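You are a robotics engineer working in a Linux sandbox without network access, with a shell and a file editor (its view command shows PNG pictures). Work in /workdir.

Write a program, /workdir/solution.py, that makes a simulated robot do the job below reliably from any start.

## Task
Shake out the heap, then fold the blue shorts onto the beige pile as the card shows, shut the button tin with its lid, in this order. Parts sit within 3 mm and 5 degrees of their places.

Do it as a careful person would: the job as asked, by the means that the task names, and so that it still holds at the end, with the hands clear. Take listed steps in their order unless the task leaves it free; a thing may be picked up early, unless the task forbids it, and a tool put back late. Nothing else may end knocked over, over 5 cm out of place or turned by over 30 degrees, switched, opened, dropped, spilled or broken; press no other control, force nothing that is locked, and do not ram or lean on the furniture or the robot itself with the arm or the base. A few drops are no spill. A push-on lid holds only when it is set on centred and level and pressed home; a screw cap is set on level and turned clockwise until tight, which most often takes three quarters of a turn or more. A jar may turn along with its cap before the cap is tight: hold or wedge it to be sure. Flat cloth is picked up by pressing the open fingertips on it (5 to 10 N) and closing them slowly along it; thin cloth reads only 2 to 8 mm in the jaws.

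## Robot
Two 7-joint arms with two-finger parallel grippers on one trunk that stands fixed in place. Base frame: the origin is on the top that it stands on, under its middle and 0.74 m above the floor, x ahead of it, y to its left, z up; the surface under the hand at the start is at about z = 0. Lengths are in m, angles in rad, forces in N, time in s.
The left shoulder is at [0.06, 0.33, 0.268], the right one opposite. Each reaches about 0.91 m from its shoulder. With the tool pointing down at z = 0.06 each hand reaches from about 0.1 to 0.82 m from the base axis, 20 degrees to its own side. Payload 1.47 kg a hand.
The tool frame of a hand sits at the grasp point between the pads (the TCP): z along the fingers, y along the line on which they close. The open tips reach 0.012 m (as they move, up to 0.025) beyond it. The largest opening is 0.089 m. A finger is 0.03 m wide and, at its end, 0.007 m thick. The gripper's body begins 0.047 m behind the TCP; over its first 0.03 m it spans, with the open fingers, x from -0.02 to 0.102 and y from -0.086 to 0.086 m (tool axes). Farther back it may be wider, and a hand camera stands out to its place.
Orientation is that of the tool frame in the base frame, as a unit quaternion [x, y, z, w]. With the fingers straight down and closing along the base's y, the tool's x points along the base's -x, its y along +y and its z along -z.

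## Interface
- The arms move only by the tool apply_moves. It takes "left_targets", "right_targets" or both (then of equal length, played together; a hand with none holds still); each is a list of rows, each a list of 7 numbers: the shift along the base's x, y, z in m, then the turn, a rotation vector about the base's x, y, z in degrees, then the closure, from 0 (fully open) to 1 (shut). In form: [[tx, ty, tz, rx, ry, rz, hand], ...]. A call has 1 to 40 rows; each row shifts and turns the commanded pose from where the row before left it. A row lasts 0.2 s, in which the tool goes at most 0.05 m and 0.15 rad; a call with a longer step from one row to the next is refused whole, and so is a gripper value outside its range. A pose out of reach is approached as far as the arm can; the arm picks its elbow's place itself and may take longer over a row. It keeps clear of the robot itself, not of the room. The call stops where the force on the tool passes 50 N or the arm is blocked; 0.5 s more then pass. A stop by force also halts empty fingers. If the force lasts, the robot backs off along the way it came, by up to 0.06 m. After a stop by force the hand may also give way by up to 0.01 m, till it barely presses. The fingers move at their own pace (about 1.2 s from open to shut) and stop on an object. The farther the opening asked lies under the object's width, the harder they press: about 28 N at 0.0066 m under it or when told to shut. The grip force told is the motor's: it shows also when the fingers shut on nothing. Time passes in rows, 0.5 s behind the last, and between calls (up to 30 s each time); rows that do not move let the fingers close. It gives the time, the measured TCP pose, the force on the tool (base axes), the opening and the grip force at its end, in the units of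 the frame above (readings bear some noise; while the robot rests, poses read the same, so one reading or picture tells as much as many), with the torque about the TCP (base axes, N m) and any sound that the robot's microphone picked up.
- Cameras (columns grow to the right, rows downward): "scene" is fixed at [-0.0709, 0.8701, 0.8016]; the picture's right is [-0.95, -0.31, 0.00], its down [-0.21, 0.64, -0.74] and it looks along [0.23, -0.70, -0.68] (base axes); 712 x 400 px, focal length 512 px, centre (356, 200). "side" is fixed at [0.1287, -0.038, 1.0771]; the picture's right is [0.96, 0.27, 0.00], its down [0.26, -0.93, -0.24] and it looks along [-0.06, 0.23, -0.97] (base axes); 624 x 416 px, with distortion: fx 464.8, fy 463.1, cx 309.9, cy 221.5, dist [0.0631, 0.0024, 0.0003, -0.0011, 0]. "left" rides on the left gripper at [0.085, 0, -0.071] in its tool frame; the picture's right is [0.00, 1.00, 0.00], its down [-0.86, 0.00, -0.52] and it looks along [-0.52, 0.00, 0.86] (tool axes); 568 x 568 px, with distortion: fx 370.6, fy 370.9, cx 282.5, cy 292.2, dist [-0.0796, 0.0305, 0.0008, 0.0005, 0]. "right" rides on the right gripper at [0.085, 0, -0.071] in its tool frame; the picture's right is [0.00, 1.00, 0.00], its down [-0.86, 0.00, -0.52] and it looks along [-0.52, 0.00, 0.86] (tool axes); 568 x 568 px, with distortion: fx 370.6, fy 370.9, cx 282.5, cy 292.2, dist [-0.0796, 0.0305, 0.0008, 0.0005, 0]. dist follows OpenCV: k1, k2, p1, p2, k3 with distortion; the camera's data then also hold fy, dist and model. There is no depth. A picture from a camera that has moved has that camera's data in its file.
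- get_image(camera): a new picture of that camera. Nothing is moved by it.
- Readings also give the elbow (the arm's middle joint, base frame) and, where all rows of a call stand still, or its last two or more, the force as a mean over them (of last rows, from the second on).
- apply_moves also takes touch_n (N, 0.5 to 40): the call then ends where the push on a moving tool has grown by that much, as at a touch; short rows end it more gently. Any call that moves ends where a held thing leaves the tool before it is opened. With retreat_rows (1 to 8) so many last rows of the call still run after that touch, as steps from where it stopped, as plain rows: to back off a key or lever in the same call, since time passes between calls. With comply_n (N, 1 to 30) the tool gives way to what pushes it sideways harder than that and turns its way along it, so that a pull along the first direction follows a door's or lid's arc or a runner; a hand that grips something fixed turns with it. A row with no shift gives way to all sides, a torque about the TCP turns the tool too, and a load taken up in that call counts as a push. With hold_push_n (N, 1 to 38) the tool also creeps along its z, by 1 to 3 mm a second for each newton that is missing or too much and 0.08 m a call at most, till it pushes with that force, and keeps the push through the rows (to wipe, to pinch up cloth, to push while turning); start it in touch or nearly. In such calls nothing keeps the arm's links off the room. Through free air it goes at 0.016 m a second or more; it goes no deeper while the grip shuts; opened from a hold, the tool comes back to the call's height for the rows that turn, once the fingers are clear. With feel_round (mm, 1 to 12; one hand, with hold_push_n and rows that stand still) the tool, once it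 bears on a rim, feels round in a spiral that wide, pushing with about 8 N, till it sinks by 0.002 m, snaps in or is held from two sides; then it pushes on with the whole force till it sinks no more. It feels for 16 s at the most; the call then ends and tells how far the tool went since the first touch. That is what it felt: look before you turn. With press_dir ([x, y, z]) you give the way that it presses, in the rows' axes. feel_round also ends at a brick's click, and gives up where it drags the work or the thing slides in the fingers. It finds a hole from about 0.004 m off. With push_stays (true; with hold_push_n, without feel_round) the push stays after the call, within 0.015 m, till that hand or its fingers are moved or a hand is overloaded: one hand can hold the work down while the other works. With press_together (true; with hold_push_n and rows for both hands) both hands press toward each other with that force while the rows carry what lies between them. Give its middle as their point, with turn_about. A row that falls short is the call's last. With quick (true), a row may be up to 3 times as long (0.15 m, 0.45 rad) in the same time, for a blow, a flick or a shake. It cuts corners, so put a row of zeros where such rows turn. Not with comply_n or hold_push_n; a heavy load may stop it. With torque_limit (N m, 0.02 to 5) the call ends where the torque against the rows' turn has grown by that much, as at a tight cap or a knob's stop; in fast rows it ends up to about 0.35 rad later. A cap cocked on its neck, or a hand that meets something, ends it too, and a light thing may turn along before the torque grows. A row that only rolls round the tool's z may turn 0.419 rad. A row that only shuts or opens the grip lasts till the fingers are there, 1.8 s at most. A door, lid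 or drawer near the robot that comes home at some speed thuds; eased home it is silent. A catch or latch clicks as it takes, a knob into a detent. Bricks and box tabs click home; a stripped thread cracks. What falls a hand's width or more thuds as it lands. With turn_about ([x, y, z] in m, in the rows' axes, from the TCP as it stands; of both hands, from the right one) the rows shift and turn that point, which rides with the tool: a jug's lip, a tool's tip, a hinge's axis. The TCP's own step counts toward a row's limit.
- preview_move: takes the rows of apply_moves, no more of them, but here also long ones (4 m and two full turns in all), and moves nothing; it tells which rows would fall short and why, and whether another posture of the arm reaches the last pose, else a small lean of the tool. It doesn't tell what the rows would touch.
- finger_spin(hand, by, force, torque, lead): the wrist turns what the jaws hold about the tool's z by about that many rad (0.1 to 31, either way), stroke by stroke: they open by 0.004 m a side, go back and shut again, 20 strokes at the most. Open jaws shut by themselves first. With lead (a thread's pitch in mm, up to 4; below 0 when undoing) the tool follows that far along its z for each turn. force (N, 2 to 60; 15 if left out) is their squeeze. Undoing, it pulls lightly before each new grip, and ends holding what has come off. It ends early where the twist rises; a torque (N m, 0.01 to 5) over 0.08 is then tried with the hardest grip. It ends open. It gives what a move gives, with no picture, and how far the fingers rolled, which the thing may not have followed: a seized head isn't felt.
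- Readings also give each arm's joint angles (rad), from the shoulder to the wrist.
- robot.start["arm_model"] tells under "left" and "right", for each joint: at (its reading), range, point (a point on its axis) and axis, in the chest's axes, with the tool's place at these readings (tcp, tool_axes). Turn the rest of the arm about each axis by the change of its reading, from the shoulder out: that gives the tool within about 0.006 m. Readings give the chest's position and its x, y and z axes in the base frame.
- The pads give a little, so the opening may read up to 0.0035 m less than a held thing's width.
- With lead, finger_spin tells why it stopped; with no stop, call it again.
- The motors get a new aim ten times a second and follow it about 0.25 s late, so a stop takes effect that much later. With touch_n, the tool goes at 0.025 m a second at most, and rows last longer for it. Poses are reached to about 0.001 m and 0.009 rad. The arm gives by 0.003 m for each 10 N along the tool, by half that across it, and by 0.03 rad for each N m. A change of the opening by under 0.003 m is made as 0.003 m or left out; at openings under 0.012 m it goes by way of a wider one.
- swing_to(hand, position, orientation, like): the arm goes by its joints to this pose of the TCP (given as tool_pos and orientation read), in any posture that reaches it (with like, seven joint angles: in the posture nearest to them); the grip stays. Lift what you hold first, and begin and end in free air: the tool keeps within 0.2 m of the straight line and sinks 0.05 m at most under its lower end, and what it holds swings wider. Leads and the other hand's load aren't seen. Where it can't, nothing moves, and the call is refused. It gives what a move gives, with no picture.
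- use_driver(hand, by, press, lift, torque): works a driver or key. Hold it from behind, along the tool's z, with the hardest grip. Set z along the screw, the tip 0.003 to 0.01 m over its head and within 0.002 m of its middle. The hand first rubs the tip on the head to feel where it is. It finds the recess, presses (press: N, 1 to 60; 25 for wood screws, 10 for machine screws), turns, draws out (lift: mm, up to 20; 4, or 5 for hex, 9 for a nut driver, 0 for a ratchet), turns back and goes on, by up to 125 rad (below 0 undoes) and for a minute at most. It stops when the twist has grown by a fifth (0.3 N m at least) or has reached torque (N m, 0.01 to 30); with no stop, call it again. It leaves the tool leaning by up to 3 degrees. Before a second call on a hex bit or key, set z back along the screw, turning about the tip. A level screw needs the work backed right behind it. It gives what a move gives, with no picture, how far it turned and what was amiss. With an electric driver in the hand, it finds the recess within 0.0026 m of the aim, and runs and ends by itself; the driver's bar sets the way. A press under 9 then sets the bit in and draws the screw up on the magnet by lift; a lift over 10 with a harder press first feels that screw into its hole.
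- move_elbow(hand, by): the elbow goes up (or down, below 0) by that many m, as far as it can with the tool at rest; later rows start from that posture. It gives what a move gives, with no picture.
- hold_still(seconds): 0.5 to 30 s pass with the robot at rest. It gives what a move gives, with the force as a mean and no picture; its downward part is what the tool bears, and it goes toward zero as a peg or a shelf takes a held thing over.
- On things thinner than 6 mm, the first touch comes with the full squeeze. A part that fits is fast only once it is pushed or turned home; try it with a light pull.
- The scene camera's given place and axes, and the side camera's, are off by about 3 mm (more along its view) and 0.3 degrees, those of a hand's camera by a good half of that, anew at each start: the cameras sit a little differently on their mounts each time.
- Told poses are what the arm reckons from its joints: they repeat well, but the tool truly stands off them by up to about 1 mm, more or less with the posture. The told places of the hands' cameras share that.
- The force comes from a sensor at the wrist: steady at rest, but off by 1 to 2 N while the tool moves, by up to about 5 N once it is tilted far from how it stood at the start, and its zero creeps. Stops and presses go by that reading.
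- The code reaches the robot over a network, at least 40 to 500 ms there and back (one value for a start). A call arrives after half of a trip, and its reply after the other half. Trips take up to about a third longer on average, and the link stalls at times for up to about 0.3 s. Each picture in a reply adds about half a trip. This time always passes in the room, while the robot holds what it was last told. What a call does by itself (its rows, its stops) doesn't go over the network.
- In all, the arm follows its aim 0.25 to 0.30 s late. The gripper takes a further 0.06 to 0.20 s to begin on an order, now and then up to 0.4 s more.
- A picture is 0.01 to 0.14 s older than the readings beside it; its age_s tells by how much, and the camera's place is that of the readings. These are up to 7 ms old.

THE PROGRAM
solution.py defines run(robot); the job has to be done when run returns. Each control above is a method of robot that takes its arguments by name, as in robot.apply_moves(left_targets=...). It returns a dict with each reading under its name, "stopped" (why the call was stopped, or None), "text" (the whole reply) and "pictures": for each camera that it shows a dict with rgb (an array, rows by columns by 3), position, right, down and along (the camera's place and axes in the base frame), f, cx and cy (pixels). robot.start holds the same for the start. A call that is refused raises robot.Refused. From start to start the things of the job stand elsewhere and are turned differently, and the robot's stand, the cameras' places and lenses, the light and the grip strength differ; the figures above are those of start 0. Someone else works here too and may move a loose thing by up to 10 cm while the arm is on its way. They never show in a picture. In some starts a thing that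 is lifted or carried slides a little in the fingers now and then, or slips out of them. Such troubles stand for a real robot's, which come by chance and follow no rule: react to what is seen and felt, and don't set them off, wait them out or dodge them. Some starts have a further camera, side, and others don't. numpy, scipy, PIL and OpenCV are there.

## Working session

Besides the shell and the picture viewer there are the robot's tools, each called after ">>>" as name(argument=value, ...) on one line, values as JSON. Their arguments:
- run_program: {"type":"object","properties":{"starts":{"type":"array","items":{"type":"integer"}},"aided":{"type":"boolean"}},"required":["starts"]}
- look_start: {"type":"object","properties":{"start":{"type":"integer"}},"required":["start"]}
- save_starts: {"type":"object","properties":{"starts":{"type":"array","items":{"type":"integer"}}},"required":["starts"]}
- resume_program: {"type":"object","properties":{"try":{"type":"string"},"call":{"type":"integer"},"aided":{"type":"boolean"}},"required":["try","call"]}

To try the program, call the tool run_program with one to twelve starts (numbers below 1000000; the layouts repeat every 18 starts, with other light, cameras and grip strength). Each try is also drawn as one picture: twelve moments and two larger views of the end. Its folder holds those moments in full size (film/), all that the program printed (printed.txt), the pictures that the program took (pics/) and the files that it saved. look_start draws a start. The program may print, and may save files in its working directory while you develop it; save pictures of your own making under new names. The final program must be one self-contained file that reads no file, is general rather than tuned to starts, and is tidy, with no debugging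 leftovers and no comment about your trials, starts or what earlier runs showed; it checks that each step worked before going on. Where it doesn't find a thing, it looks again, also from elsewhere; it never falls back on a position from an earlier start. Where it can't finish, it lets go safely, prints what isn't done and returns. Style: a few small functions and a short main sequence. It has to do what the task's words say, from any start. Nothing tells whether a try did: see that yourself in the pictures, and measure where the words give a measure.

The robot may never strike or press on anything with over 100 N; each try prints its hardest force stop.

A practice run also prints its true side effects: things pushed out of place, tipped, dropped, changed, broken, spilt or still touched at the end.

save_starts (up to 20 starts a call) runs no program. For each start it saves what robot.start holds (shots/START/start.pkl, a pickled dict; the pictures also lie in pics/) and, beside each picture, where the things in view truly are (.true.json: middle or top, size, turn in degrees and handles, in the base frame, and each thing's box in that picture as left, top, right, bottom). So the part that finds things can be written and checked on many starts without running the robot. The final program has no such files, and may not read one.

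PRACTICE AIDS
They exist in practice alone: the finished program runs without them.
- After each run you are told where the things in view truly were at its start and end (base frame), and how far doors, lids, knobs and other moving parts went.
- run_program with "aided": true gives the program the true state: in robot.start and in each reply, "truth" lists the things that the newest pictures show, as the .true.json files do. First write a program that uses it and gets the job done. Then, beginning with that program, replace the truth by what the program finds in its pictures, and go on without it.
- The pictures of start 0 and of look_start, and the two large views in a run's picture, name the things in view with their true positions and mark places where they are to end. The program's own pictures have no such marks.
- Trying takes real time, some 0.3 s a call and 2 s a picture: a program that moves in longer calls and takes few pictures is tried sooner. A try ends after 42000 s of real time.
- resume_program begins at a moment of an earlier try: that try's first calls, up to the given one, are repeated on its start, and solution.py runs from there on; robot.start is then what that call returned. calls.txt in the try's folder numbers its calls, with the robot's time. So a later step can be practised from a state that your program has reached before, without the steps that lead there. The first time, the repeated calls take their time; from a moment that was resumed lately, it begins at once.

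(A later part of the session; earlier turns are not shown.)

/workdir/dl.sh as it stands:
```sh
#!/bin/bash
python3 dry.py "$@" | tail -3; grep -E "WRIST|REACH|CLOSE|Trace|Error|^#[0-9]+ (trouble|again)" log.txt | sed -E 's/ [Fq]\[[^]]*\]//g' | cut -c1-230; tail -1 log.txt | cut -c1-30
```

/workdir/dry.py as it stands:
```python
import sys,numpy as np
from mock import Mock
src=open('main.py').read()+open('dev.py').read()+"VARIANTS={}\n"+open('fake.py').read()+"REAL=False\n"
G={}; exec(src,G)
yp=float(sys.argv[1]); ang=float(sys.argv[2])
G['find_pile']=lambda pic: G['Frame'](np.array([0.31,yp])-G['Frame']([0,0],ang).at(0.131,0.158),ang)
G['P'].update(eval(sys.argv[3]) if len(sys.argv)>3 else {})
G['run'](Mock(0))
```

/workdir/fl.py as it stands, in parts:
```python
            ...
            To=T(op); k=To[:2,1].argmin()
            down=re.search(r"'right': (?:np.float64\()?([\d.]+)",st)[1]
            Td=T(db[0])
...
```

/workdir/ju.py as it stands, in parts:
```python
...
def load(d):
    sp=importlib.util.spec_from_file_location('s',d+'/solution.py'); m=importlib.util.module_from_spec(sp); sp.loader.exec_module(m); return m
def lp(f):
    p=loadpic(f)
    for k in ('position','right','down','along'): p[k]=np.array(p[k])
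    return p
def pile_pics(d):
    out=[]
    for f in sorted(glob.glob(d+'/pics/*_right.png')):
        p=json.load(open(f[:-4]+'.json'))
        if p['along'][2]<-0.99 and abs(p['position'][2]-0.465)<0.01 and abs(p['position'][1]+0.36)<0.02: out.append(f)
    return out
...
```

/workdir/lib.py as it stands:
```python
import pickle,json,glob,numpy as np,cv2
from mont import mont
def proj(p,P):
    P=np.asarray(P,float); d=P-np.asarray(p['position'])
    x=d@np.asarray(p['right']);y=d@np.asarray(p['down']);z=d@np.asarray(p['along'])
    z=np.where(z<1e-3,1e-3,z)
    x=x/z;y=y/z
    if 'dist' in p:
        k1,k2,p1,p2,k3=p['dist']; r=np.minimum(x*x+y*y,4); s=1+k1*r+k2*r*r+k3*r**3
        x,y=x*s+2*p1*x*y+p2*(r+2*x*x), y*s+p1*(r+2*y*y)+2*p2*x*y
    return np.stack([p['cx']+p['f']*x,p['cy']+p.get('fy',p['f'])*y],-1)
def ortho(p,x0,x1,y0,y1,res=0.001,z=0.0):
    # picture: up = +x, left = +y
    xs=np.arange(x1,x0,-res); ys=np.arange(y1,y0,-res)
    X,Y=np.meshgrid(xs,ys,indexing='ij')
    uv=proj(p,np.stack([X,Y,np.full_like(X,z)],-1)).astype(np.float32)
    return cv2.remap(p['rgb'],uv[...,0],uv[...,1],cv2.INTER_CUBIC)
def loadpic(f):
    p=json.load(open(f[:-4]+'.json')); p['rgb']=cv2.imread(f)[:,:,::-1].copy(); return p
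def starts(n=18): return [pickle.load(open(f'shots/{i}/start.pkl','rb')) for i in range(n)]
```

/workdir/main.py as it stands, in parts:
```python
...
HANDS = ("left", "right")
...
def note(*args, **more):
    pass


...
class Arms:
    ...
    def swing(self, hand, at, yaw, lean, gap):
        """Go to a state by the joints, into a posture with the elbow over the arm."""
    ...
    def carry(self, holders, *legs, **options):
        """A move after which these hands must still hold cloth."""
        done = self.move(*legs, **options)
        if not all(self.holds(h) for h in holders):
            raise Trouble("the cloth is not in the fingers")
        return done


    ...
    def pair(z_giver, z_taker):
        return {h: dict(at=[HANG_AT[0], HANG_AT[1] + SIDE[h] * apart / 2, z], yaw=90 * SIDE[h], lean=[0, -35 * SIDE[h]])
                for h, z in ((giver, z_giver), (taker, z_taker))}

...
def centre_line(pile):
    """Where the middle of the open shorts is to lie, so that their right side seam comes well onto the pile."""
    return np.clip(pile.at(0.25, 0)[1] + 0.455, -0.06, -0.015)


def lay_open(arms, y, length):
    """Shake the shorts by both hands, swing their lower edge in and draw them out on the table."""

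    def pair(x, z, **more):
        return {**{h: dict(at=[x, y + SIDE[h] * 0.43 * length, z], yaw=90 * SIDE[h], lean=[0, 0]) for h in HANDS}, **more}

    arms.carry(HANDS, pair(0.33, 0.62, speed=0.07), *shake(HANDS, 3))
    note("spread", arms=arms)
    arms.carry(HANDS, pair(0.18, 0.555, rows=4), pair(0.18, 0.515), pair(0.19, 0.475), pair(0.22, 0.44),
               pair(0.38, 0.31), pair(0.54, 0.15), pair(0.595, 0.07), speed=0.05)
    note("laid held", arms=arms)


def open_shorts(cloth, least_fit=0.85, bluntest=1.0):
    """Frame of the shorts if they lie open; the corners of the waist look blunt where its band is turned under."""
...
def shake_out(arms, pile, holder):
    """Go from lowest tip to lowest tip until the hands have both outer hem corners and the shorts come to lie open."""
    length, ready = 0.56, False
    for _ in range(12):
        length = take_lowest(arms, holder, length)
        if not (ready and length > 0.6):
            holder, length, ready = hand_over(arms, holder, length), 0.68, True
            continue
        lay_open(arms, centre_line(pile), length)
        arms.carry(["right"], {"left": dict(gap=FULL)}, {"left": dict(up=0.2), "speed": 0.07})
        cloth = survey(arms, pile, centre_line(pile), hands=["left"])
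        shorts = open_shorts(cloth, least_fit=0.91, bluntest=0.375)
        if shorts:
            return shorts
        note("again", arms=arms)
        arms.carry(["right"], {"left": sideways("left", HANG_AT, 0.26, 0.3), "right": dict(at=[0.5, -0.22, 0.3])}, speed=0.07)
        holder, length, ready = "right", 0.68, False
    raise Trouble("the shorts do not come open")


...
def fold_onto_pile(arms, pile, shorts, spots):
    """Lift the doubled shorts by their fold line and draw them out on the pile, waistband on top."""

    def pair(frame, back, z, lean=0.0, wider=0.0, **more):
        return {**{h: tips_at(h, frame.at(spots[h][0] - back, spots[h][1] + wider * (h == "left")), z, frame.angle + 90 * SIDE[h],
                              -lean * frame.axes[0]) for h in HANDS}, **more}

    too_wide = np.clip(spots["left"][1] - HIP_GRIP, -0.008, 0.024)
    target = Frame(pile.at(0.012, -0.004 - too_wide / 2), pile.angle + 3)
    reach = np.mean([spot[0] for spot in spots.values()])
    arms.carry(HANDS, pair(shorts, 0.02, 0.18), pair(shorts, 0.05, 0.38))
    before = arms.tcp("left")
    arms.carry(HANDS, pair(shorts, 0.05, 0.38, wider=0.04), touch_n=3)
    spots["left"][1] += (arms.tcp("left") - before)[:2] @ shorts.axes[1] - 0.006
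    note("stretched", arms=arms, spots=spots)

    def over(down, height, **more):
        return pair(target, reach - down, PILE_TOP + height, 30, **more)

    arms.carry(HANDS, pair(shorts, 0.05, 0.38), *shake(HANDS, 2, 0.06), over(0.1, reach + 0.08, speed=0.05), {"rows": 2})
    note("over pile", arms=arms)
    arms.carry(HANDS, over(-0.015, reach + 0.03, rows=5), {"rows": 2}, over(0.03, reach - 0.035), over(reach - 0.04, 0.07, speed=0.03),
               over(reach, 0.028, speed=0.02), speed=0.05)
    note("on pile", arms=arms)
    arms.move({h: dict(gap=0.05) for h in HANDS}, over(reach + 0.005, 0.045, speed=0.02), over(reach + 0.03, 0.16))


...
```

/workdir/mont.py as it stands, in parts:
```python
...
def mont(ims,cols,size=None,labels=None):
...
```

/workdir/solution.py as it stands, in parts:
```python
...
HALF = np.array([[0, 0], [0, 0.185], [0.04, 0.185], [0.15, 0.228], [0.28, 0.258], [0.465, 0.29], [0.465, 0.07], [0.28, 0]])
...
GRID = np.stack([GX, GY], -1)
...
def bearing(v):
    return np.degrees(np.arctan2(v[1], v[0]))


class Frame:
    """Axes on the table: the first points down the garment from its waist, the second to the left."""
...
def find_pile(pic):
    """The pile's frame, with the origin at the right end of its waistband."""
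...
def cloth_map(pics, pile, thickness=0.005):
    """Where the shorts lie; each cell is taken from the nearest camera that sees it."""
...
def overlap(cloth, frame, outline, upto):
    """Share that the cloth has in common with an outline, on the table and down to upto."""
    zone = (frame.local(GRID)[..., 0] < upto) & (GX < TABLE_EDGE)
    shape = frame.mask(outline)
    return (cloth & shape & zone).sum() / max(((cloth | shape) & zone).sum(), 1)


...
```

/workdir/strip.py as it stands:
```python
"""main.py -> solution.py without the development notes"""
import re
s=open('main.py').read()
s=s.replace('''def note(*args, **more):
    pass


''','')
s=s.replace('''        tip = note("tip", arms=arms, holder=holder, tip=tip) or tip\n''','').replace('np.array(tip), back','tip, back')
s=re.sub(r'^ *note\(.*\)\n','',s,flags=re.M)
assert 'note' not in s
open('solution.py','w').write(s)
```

View /workdir/v/a.png

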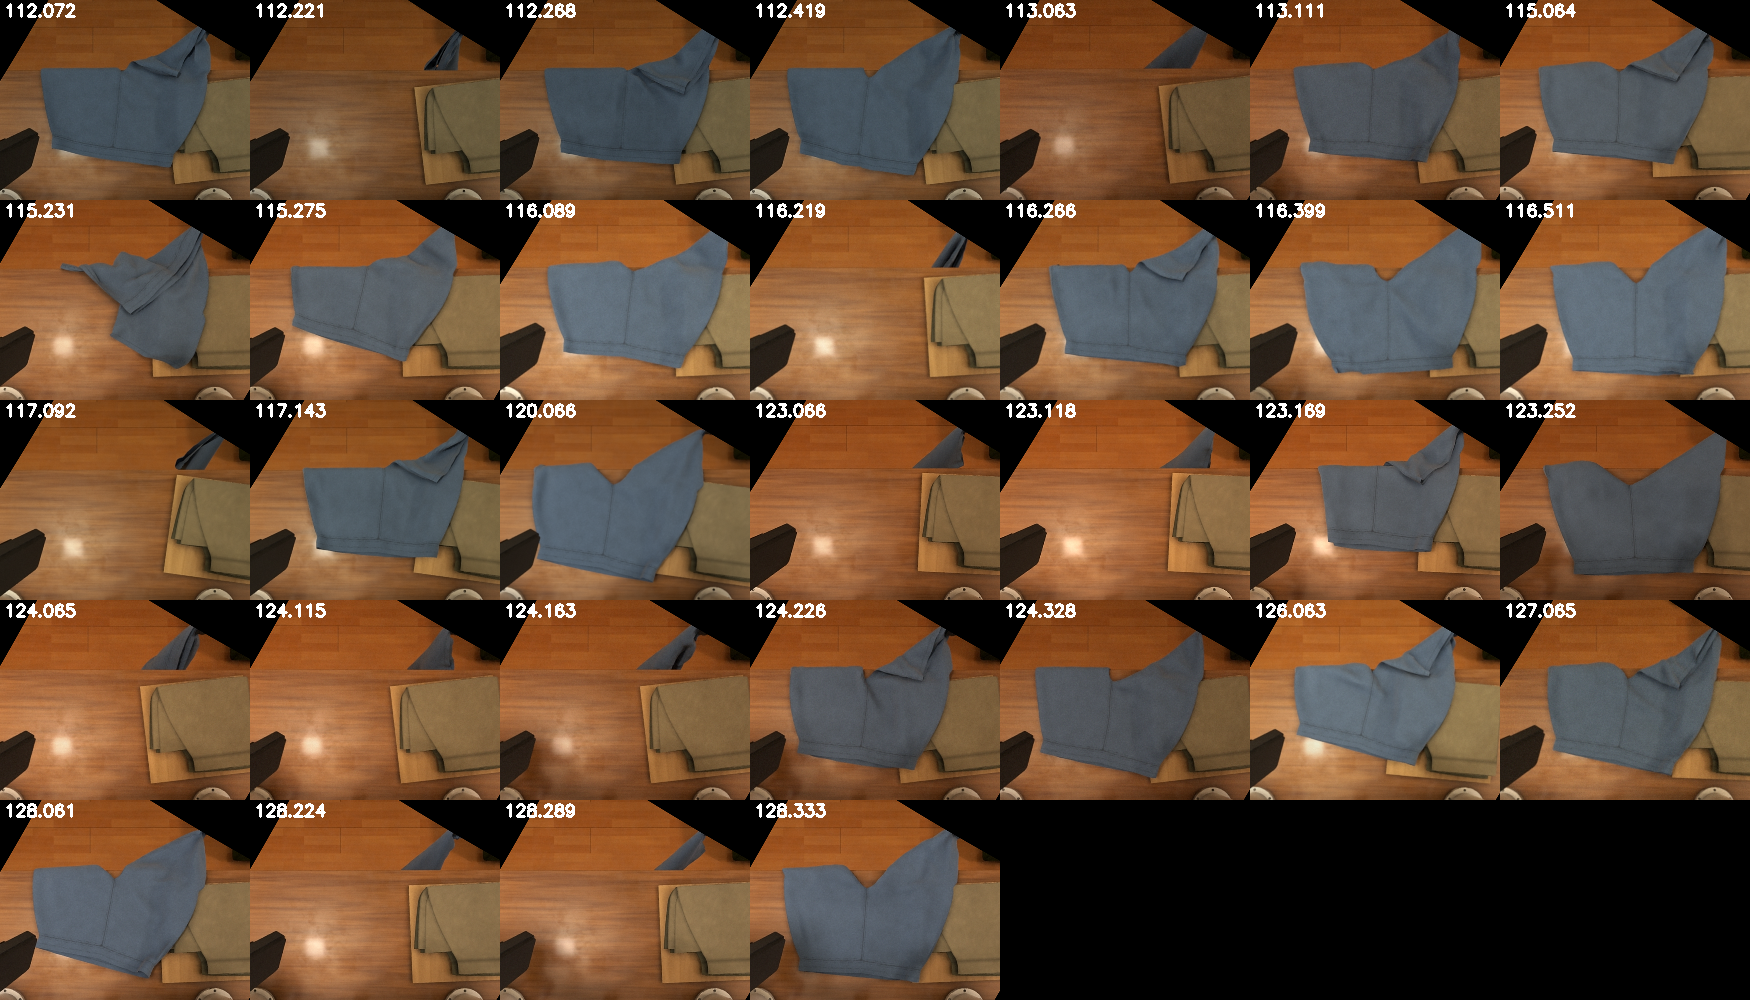

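```bash
cd /workdir && grep -v -E "^[0-9]+ [0-9.]+ s [a-z_]+$" runs/040_start112/calls.txt | head; cat runs/040_start112/printed.txt; awk '$2>175 && $2<250' runs/040_start112/calls.txt | tr '\n' ';' ; ls runs/040_start112/pics | grep png | awk -F_ '$1>120 && $1<175' | tr '\n' ' '; python3 - <<'E'
s=open('main.py').read()
def rep(a,b):
    global s
    assert s.count(a)==1,(s.count(a),a)
    s=s.replace(a,b)
rep('''def lay_open(arms, y, length):
    """Shake the shorts by both hands, swing their lower edge in and draw them out on the table."""''','''def lay_open(arms, y, length, higher):
    """Shake the shorts by both hands, swing their lower edge in and draw them out on the table."""''')
rep('''    arms.carry(HANDS, pair(0.18, 0.555, rows=4), pair(0.18, 0.515), pair(0.19, 0.475), pair(0.22, 0.44),
               pair(0.38, 0.31), pair(0.54, 0.15), pair(0.595, 0.07), speed=0.05)''','''    landing = [pair(x, z + higher) for x, z in ((0.18, 0.495), (0.19, 0.455), (0.22, 0.42), (0.38, 0.29))]
    arms.carry(HANDS, pair(0.18, 0.535 + higher, rows=4), *landing, pair(0.54, 0.15), pair(0.595, 0.07), speed=0.05)''')
rep('''    length, ready = 0.56, False
    for _ in range(12):''','''    length, ready, higher = 0.56, False, 0.0
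    for _ in range(12):''')
rep('''        lay_open(arms, centre_line(pile), length)''','''        lay_open(arms, centre_line(pile), length, higher)''')
rep('''        note("again", arms=arms)
''','''        # A band that is turned under has met the table too early in the swing.
        higher = 0.015 if open_shorts(cloth) else 0.0
''')
rep('-0.004 - too_wide / 2','-0.002 - too_wide / 2')
open('main.py','w').write(s)
E
./dl.sh -0.27 -4 "{'fail':1}"; python3 strip.py && python3 -m py_compile solution.py && diff old/sol040.py solution.py; cp solution.py old/sol041.py; cp main.py old/main041.py
```

```text
At 183 s: the shorts do not lie neatly on the pile.
At 234 s: the cloth is not in the fingers.
At 318 s: the shorts are not seen.
At 455 s: the shorts do not lie neatly on the pile.
97 177.1 s apply_moves;98 180.2 s apply_moves;99 183.2 s apply_moves;100 183.2 s get_image;101 184.2 s apply_moves;102 185.2 s swing_to;103 186.9 s swing_to;104 187.7 s apply_moves;105 187.8 s get_image;106 187.8 s get_image;107 189.3 s apply_moves;108 191.8 s apply_moves;109 197.4 s apply_moves;110 198.7 s apply_moves;111 204.1 s apply_moves;112 204.1 s get_image;113 205.2 s apply_moves;114 205.2 s get_image;115 206.4 s apply_moves;116 206.4 s get_image;117 210.0 s apply_moves;118 210.1 s get_image;119 211.1 s apply_moves;120 211.2 s get_image;121 212.9 s apply_moves;122 213.0 s get_image;123 214.0 s apply_moves;124 214.1 s get_image;125 215.1 s apply_moves;126 215.1 s get_image;127 216.1 s apply_moves;128 216.2 s get_image;129 216.3 s get_image;130 217.3 s apply_moves;131 217.3 s get_image;132 219.1 s apply_moves;133 219.2 s get_image;134 222.2 s apply_moves;135 228.5 s apply_moves;136 231.0 s apply_moves;137 234.5 s apply_moves;138 237.1 s apply_moves;139 239.6 s swing_to;140 241.6 s swing_to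;141 242.3 s apply_moves;142 242.4 s get_image;143 242.5 s get_image;144 244.1 s apply_moves;145 246.3 s apply_moves;124_right.png 129_left.png 130_right.png 137_left.png 139_left.png 141_left.png 144_left.png 146_left.png 148_left.png 150_left.png 152_left.png 154_left.png 155_left.png 157_left.png 159_left.png 170_left.png 171_right.png finished
  #104 t163.5 r9 | l [0.133,-0.196,0.044] w3.0 | r [0.435,-0.289,0.074] w3.0 WRIST left 0.30 at [ 0.13 -0.19  0.11]
  #109 t173.8 r10 | l [0.155,0.124,0.059] w3.0 | r [0.456,0.188,0.059] w3.0 WRIST left 0.32 at [ 0.13 -0.17  0.12]
  #199 t297.6 r15 | r [0.325,-
505c505
< def lay_open(arms, y, length):
---
> def lay_open(arms, y, length, higher):
512,513c512,513
<     arms.carry(HANDS, pair(0.18, 0.555, rows=4), pair(0.18, 0.515), pair(0.19, 0.475), pair(0.22, 0.44),
<                pair(0.38, 0.31), pair(0.54, 0.15), pair(0.595, 0.07), speed=0.05)
---
>     landing = [pair(x, z + higher) for x, z in ((0.18, 0.495), (0.19, 0.455), (0.22, 0.42), (0.38, 0.29))]
>     arms.carry(HANDS, pair(0.18, 0.535 + higher, rows=4), *landing, pair(0.54, 0.15), pair(0.595, 0.07), speed=0.05)
528c528
<     length, ready = 0.56, False
---
>     length, ready, higher = 0.56, False, 0.0
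534c534
<         lay_open(arms, centre_line(pile), length)
---
>         lay_open(arms, centre_line(pile), length, higher)
539a540,541
>         # A band that is turned under has met the table too early in the swing.
>         higher = 0.015 if open_shorts(cloth) else 0.0
672c674
<     target = Frame(pile.at(0.012, -0.004 - too_wide / 2), pile.angle + 3)
---
>     target = Frame(pile.at(0.012, -0.002 - too_wide / 2), pile.angle + 3)
```

>>> run_program(starts=[130,132,138,141,142,146], aided=false)

```text
start 130: the program ran to its end; ended at 301 s after 171 calls; force stops 0; side effects: none; picture: runs/041_start130/film.png
truly, at the start (base frame, m): blue shorts middle [0.285, 0.035, 0.031], its own corners (two of the hem, then the upper outer ends) [[0.333, 0.023, 0.001], [0.321, 0.154, 0.002], [0.218, 0.158, 0.006], [0.196, 0.008, 0.004]], the middle of its top edge [0.26, 0.102, 0.001], 18% lying open; red button tin middle [0.253, 0.478, 0.018], turned 65.0 degrees; button tin lid middle [0.375, 0.494, 0.016], turned 58.0 degrees; lid mat middle [0.375, 0.494, 0.004], turned 58.0 degrees
truly, at the end (base frame, m): blue shorts middle [0.326, -0.376, 0.05], its own corners (two of the hem, then the upper outer ends) [[0.215, -0.226, 0.036], [0.276, -0.248, 0.048], [0.187, -0.352, 0.069], [0.175, -0.334, 0.048]], the middle of its top edge [0.2, -0.514, 0.043], 31% lying open; red button tin middle [0.255, 0.48, 0.018], turned 66.0 degrees; button tin lid middle [0.256, 0.479, 0.032], turned 63.0 degrees; red band t-shirt middle [0.023, 0.573, 0.037], its own corners (two of the hem, then the upper outer ends) [[-0.036, 0.547, 0.001], [0.015, 0.594, 0.001], [0.129, 0.561, 0.006], [0.049, 0.532, 0.001]], the middle of its top edge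 [0.035, 0.559, 0.076], 16% lying open; lid mat middle [0.375, 0.494, 0.004], turned 58.0 degrees; folded shorts middle [0.315, -0.359, 0.032], turned 98.0 degrees; folded shorts middle [0.307, -0.354, 0.016], turned 95.0 degrees; linen board middle [0.307, -0.357, 0.004], turned 97.0 degrees

start 132: the program ran to its end; ended at 440 s after 262 calls; force stops 0; side effects: none; picture: runs/041_start132/film.png
truly, at the start (base frame, m): blue shorts middle [0.277, 0.072, 0.029], its own corners (two of the hem, then the upper outer ends) [[0.23, 0.101, 0.001], [0.251, 0.007, 0.001], [0.265, -0.029, 0.036], [0.233, 0.074, 0.003]], the middle of its top edge [0.295, -0.014, 0.042], 20% lying open; red button tin middle [0.263, 0.483, 0.018], turned 94.0 degrees; button tin lid middle [0.355, 0.462, 0.016], turned 82.0 degrees; red band t-shirt middle [0.023, 0.573, 0.037], its own corners (two of the hem, then the upper outer ends) [[-0.036, 0.547, 0.001], [0.014, 0.594, 0.001], [0.128, 0.561, 0.006], [0.049, 0.532, 0.001]], the middle of its top edge [0.035, 0.559, 0.076], 16% lying open
truly, at the end (base frame, m): blue shorts middle [0.319, -0.366, 0.049], its own corners (two of the hem, then the upper outer ends) [[0.272, -0.238, 0.042], [0.258, -0.182, 0.043], [0.163, -0.315, 0.037], [0.186, -0.318, 0.068]], the middle of its top edge [0.173, -0.501, 0.055], 32% lying open; red button tin middle [0.265, 0.484, 0.018], turned 94.0 degrees; button tin lid middle [0.265, 0.483, 0.032], turned 82.0 degrees; lid mat middle [0.355, 0.462, 0.004], turned 82.0 degrees; red band t-shirt middle [0.023, 0.573, 0.037], its own corners (two of the hem, then the upper outer ends) [[-0.036, 0.547, 0.001], [0.014, 0.594, 0.001], [0.128, 0.561, 0.006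], [0.049, 0.532, 0.001]], the middle of its top edge [0.035, 0.559, 0.076], 16% lying open; folded shorts middle [0.317, -0.356, 0.032], turned 90.0 degrees; folded shorts middle [0.309, -0.35, 0.016], turned 87.0 degrees; linen board middle [0.308, -0.353, 0.004], turned 89.0 degrees
At 233 s: the shorts do not lie neatly on the pile.
At 244 s: the hand does not get to the cloth.
At 257 s: the hand does not get to the cloth.
At 271 s: the hand does not get to the cloth.
At 285 s: the hand does not get to the cloth.
At 301 s: the hand does not get to the cloth.
At 315 s: the hand does not get to the cloth.
At 329 s: the hand does not get to the cloth.
At 343 s: the hand does not get to the cloth.
At 355 s: the hand does not get to the cloth.
At 367 s: the hand does not get to the cloth.
At 380 s: the hand does not get to the cloth.
Not done: fold the shorts onto the pile (the hand does not get to the cloth).

start 138: the program ran to its end; ended at 954 s after 448 calls; force stops 0; side effects: none; picture: runs/041_start138/film.png
truly, at the start (base frame, m): blue shorts middle [0.283, 0.048, 0.029], its own corners (two of the hem, then the upper outer ends) [[0.33, 0.018, 0.001], [0.31, 0.113, 0.001], [0.295, 0.149, 0.036], [0.327, 0.046, 0.003]], the middle of its top edge [0.266, 0.133, 0.042], 20% lying open; red button tin middle [0.263, 0.492, 0.018], turned 114.0 degrees; button tin lid middle [0.378, 0.444, 0.016], turned 90.0 degrees; red band t-shirt middle [0.023, 0.573, 0.037], its own corners (two of the hem, then the upper outer ends) [[-0.036, 0.547, 0.001], [0.015, 0.594, 0.001], [0.129, 0.561, 0.006], [0.049, 0.532, 0.001]], the middle of its top edge [0.035, 0.559, 0.076], 16% lying open; folded shorts middle [0.304, -0.317,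 0.032], turned 83.0 degrees
truly, at the end (base frame, m): blue shorts middle [0.316, -0.341, 0.049], its own corners (two of the hem, then the upper outer ends) [[0.269, -0.203, 0.041], [0.28, -0.163, 0.042], [0.169, -0.277, 0.036], [0.198, -0.278, 0.059]], the middle of its top edge [0.156, -0.451, 0.053], 31% lying open; red button tin middle [0.264, 0.493, 0.018], turned 112.0 degrees; button tin lid middle [0.264, 0.493, 0.032], turned 87.0 degrees; lid mat middle [0.378, 0.444, 0.004], turned 90.0 degrees; red band t-shirt middle [0.023, 0.573, 0.037], its own corners (two of the hem, then the upper outer ends) [[-0.036, 0.547, 0.001], [0.015, 0.594, 0.001], [0.129, 0.561, 0.006], [0.049, 0.532, 0.001]], the middle of its top edge [0.035, 0.559, 0.076], 16% lying open; folded shorts middle [0.308, -0.318, 0.032], turned 83.0 degrees; folded shorts middle [0.3, -0.312, 0.016], turned 81.0 degrees; linen board middle [0.299, -0.314, 0.004], turned 82.0 degrees
At 198 s: the cloth is not in the fingers.
At 313 s: the shorts do not lie open.
At 594 s: the shorts do not lie neatly on the pile.

start 141: the program ran to its end; ended at 382 s after 186 calls; force stops 0; side effects: none; picture: runs/041_start141/film.png
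truly, at the start (base frame, m): blue shorts middle [0.277, 0.072, 0.029], its own corners (two of the hem, then the upper outer ends) [[0.23, 0.101, 0.001], [0.251, 0.007, 0.001], [0.265, -0.029, 0.036], [0.233, 0.074, 0.003]], the middle of its top edge [0.295, -0.014, 0.042], 20% lying open; red button tin middle [0.29, 0.439, 0.018], turned 104.0 degrees; button tin lid middle [0.404, 0.509, 0.016], turned 65.0 degrees; red band t-shirt middle [0.023, 0.573, 0.037], its own corners (two of the hem, then the upper outer ends) [[-0.036, 0.547, 0.001], [0.015, 0.594, 0.001], [0.129, 0.561, 0.006], [0.049, 0.532, 0.001]], the middle of its top edge [0.035, 0.559, 0.076], 16% lying open
truly, at the end (base frame, m): blue shorts middle [0.334, -0.388, 0.05], its own corners (two of the hem, then the upper outer ends) [[0.278, -0.242, 0.042], [0.25, -0.218, 0.047], [0.187, -0.335, 0.036], [0.197, -0.337, 0.06]], the middle of its top edge [0.195, -0.525, 0.053], 31% lying open; red button tin middle [0.292, 0.44, 0.018], turned 104.0 degrees; button tin lid middle [0.293, 0.439, 0.032], turned 64.0 degrees; lid mat middle [0.404, 0.509, 0.004], turned 65.0 degrees; red band t-shirt middle [0.023, 0.573, 0.037], its own corners (two of the hem, then the upper outer ends) [[-0.036, 0.547, 0.001], [0.015, 0.594, 0.001], [0.129, 0.561, 0.006], [0.049, 0.532, 0.001]], the middle of its top edge [0.035, 0.559, 0.076], 16% lying open; folded shorts middle [0.328, -0.361, 0.032], turned 88.0 degrees; folded shorts middle [0.32, -0.355, 0.016], turned 86.0 degrees; linen board middle [0.319, -0.358, 0.004], turned 87.0 degrees

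start 142: the program ran to its end; ended at 1331 s after 687 calls; force stops 0; side effects: blue shorts on the floor; picture: runs/041_start142/film.png
truly, at the start (base frame, m): blue shorts middle [0.277, 0.072, 0.029], its own corners (two of the hem, then the upper outer ends) [[0.23, 0.101, 0.001], [0.251, 0.007, 0.001], [0.265, -0.029, 0.036], [0.233, 0.074, 0.003]], the middle of its top edge [0.295, -0.014, 0.042], 20% lying open; red button tin middle [0.28, 0.468, 0.018], turned 98.0 degrees; button tin lid middle [0.415, 0.505, 0.016], turned 115.0 degrees; lid mat middle [0.415, 0.505, 0.004], turned 115.0 degrees
truly, at the end (base frame, m): blue shorts middle [0.528, -0.021, -0.71], its own corners (two of the hem, then the upper outer ends) [[0.712, -0.017, -0.739], [0.426, -0.026, -0.739], [0.434, 0.042, -0.738], [0.575, -0.097, -0.727]], the middle of its top edge [0.561, 0.049, -0.732], 19% lying open; red button tin middle [0.28, 0.468, 0.018], turned 97.0 degrees; button tin lid middle [0.28, 0.468, 0.032], turned 114.0 degrees; lid mat middle [0.415, 0.505, 0.004], turned 115.0 degrees; red band t-shirt middle [0.025, 0.569, 0.033], its own corners (two of the hem, then the upper outer ends) [[-0.036, 0.547, 0.001], [0.015, 0.594, 0.001], [0.135, 0.56, 0.006], [0.049, 0.532, 0.001]], the middle of its top edge [0.056, 0.537, 0.05], 17% lying open; folded shorts middle [0.317, -0.283, 0.032], turned 97.0 degrees; folded shorts middle [0.308, -0.278, 0.016], turned 95.0 degrees; linen board middle [0.308, -0.281, 0.004], turned 97.0 degrees
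At 100 s: the cloth is not in the fingers.
At 202 s: the shorts are not seen.
At 308 s: the cloth is not in the fingers.
At 800 s: the shorts do not come open.
At 1252 s: the shorts are not seen.
Not done: fold the shorts onto the pile (the shorts are not seen).

start 146: the program ran to its end; ended at 344 s after 168 calls; force stops 0; side effects: none; picture: runs/041_start146/film.png
truly, at the start (base frame, m): blue shorts middle [0.283, 0.048, 0.029], its own corners (two of the hem, then the upper outer ends) [[0.33, 0.018, 0.001], [0.31, 0.113, 0.001], [0.295, 0.149, 0.036], [0.327, 0.046, 0.003]], the middle of its top edge [0.266, 0.133, 0.042], 20% lying open; red button tin middle [0.28, 0.472, 0.018], turned 106.0 degrees; button tin lid middle [0.429, 0.473, 0.016], turned 102.0 degrees; lid mat middle [0.429, 0.473, 0.004], turned 102.0 degrees
truly, at the end (base frame, m): blue shorts middle [0.325, -0.358, 0.05], its own corners (two of the hem, then the upper outer ends) [[0.24, -0.242, 0.042], [0.237, -0.198, 0.041], [0.17, -0.328, 0.041], [0.193, -0.332, 0.071]], the middle of its top edge [0.206, -0.51, 0.054], 30% lying open; red button tin middle [0.28, 0.473, 0.018], turned 106.0 degrees; button tin lid middle [0.281, 0.473, 0.032], turned 103.0 degrees; red band t-shirt middle [0.023, 0.573, 0.037], its own corners (two of the hem, then the upper outer ends) [[-0.036, 0.547, 0.001], [0.015, 0.594, 0.001], [0.129, 0.561, 0.006], [0.049, 0.532, 0.001]], the middle of its top edge [0.035, 0.559, 0.076], 16% lying open; lid mat middle [0.429, 0.473, 0.004], turned 102.0 degrees; folded shorts middle [0.311, -0.336, 0.032], turned 96.0 degrees; folded shorts middle [0.304, -0.331, 0.016], turned 93.0 degrees; linen board middle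 [0.305, -0.334, 0.004], turned 95.0 degrees
```

```bash
cd /workdir && md5sum solution.py old/sol041.py && python3 ju.py 041 130 132 138 141 146 | sed 's/np.float64//g'; cp v/a.png v/b.png; cat > op.py <<'E'
from ju2 import *
import solution as S
ims=[];lab=[]
for d in sorted(glob.glob('runs/%s_start*'%sys.argv[1])):
    pile=S.find_pile(lp(pile_pics(d)[0])); row=[]
    for f in sorted(glob.glob(d+'/pics/*_left.png')):
        p=json.load(open(f[:-4]+'.json'))
        if p['along'][2]<-0.95 and abs(p['position'][2]-0.56)<0.02:
            c=S.cloth_map([lp(f)],pile); pts=S.GRID[c]
            if len(pts)<2500: row.append(f[-12:-9]+':GONE')
            else:
                r,l=(pts[np.argmax(pts@[-1,0.75*side])] for side in (-1,1)); sh=S.Frame((l+r)/2,S.bearing(l-r)-90)
                bl=[c[np.linalg.norm(S.GRID-k,axis=2)<0.03].mean() for k in (l,r)]
                row.append('%s:x%.3f a%.0f f%.2f b%.2f%s'%(f[-12:-9],sh.origin[0],sh.angle,S.overlap(c,sh,np.vstack([S.HALF,S.HALF[::-1]*[1,-1]]),0.26),max(bl),'' if S.open_shorts(c,0.91,0.375) else ' NO'))
            ims.append(ortho(lp(f),0.08,0.72,-0.45,0.35,0.0027,0.0)[...,::-1]); lab.append(d[-3:]+'.'+f[-12:-9])
    print(d[-3:],'  '.join(row))
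cv2.imwrite('v/a.png',mont(ims,6,(296,237),lab))
E
python3 op.py 041
```

```text
54e3eeaed85c555f09e21ecfd92c89df  solution.py
54e3eeaed85c555f09e21ecfd92c89df  old/sol041.py
130 [('005', ([0.197, -0.524], (7.0))), ('103', ([0.198, -0.527], (7.25)))]
    120 off [-3.  4. -5. -4.] size [-1. -8.] fit 0.880
    160 off [ 6.  3.  1. -2.] size [-5. -5.] fit 0.906
132 [('005', ([0.175, -0.505], (-0.25))), ('095', ([0.173, -0.504], (-1.0)))]
    112 off [-13.   9.  -7.  15.] size [6. 7.] fit 0.857
    151 off [-9.  6. -1. 15.] size [ 8. 10.] fit 0.902
138 [('005', ([0.152, -0.455], (-6.75))), ('102', ([0.152, -0.455], (-6.75))), ('305', ([0.153, -0.456], (-6.75))), ('409', ([0.154, -0.457], (-6.5)))]
    320 off [-21. -66.  -7. -37.] size [14. 29.] fit 0.746
    424 off [-6. -2. -3.  5.] size [3. 7.] fit 0.924
    459 off [ 0. -2.  5.  8.] size [5. 9.] fit 0.946
141 [('005', ([0.185, -0.507], (-1.75))), ('120', ([0.185, -0.508], (-1.75)))]
    137 off [ -3. -12.  -5. -15.] size [-3. -4.] fit 0.891
    179 off [  3. -11.   4. -13.] size [ 1. -2.] fit 0.882
146 [('005', ([0.182, -0.487], (3.25))), ('102', ([0.194, -0.502], (5.75)))]
    120 off [ 1. -2. -3.  3.] size [-4.  6.] fit 0.931
    159 off [ 2. -7.  1.  3.] size [-1. 11.] fit 0.928
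130 074:x0.207 a-5 f0.96 b0.35
132 065:x0.255 a-9 f0.98 b0.33
138 067:x0.268 a-15 f0.97 b0.36  165:x0.245 a4 f0.93 b0.35  235:x0.245 a-12 f0.92 b0.42 NO  280:x0.205 a-5 f0.97 b0.33  379:x0.197 a-5 f0.97 b0.32
141 092:x0.222 a-12 f0.92 b0.30
142 128:GONE  174:x0.213 a-6 f0.81 b0.32 NO  248:x0.209 a3 f0.84 b0.35 NO  293:x0.200 a1 f0.87 b0.39 NO  332:x0.237 a3 f0.85 b0.24 NO  374:x0.232 a8 f0.80 b0.39 NO  413:x0.236 a5 f0.85 b0.29 NO  454:x0.252 a3 f0.85 b0.31 NO  497:x0.265 a-0 f0.83 b0.40 NO  540:x0.251 a-0 f0.89 b0.38 NO  584:x0.241 a3 f0.79 b0.35 NO  623:x0.252 a0 f0.84 b0.36 NO  663:x0.204 a5 f0.81 b0.28 NO  703:GONE
146 066:x0.213 a-5 f0.98 b0.32
```

View /workdir/v/a.png

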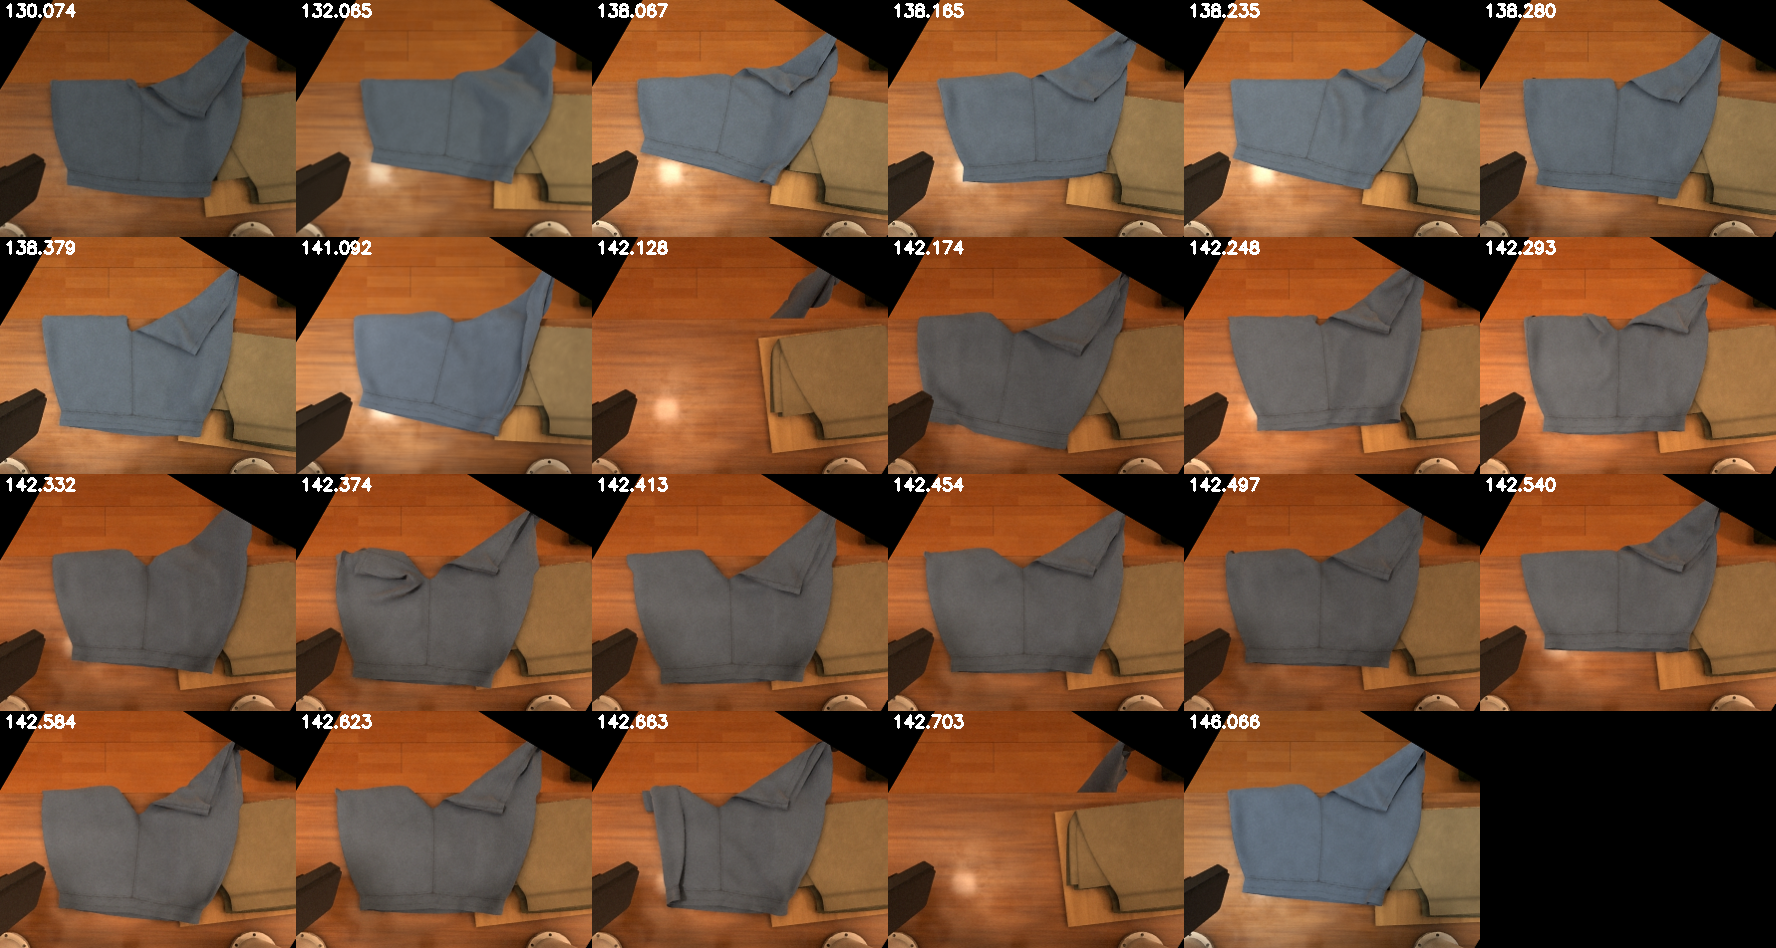

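View /workdir/v/b.png

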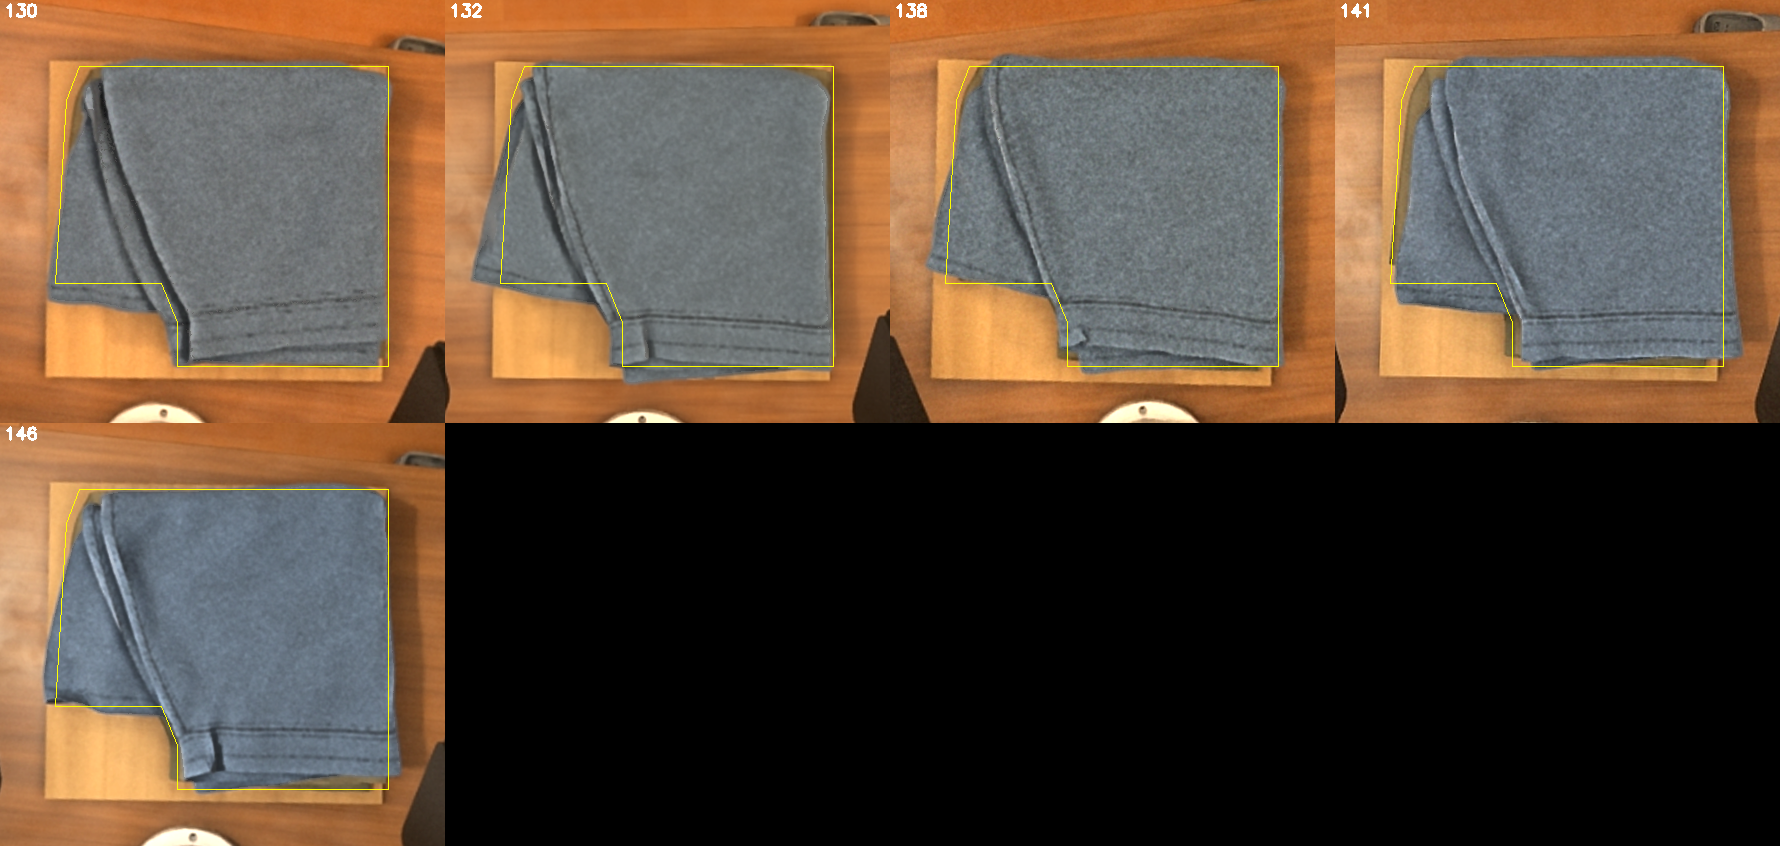

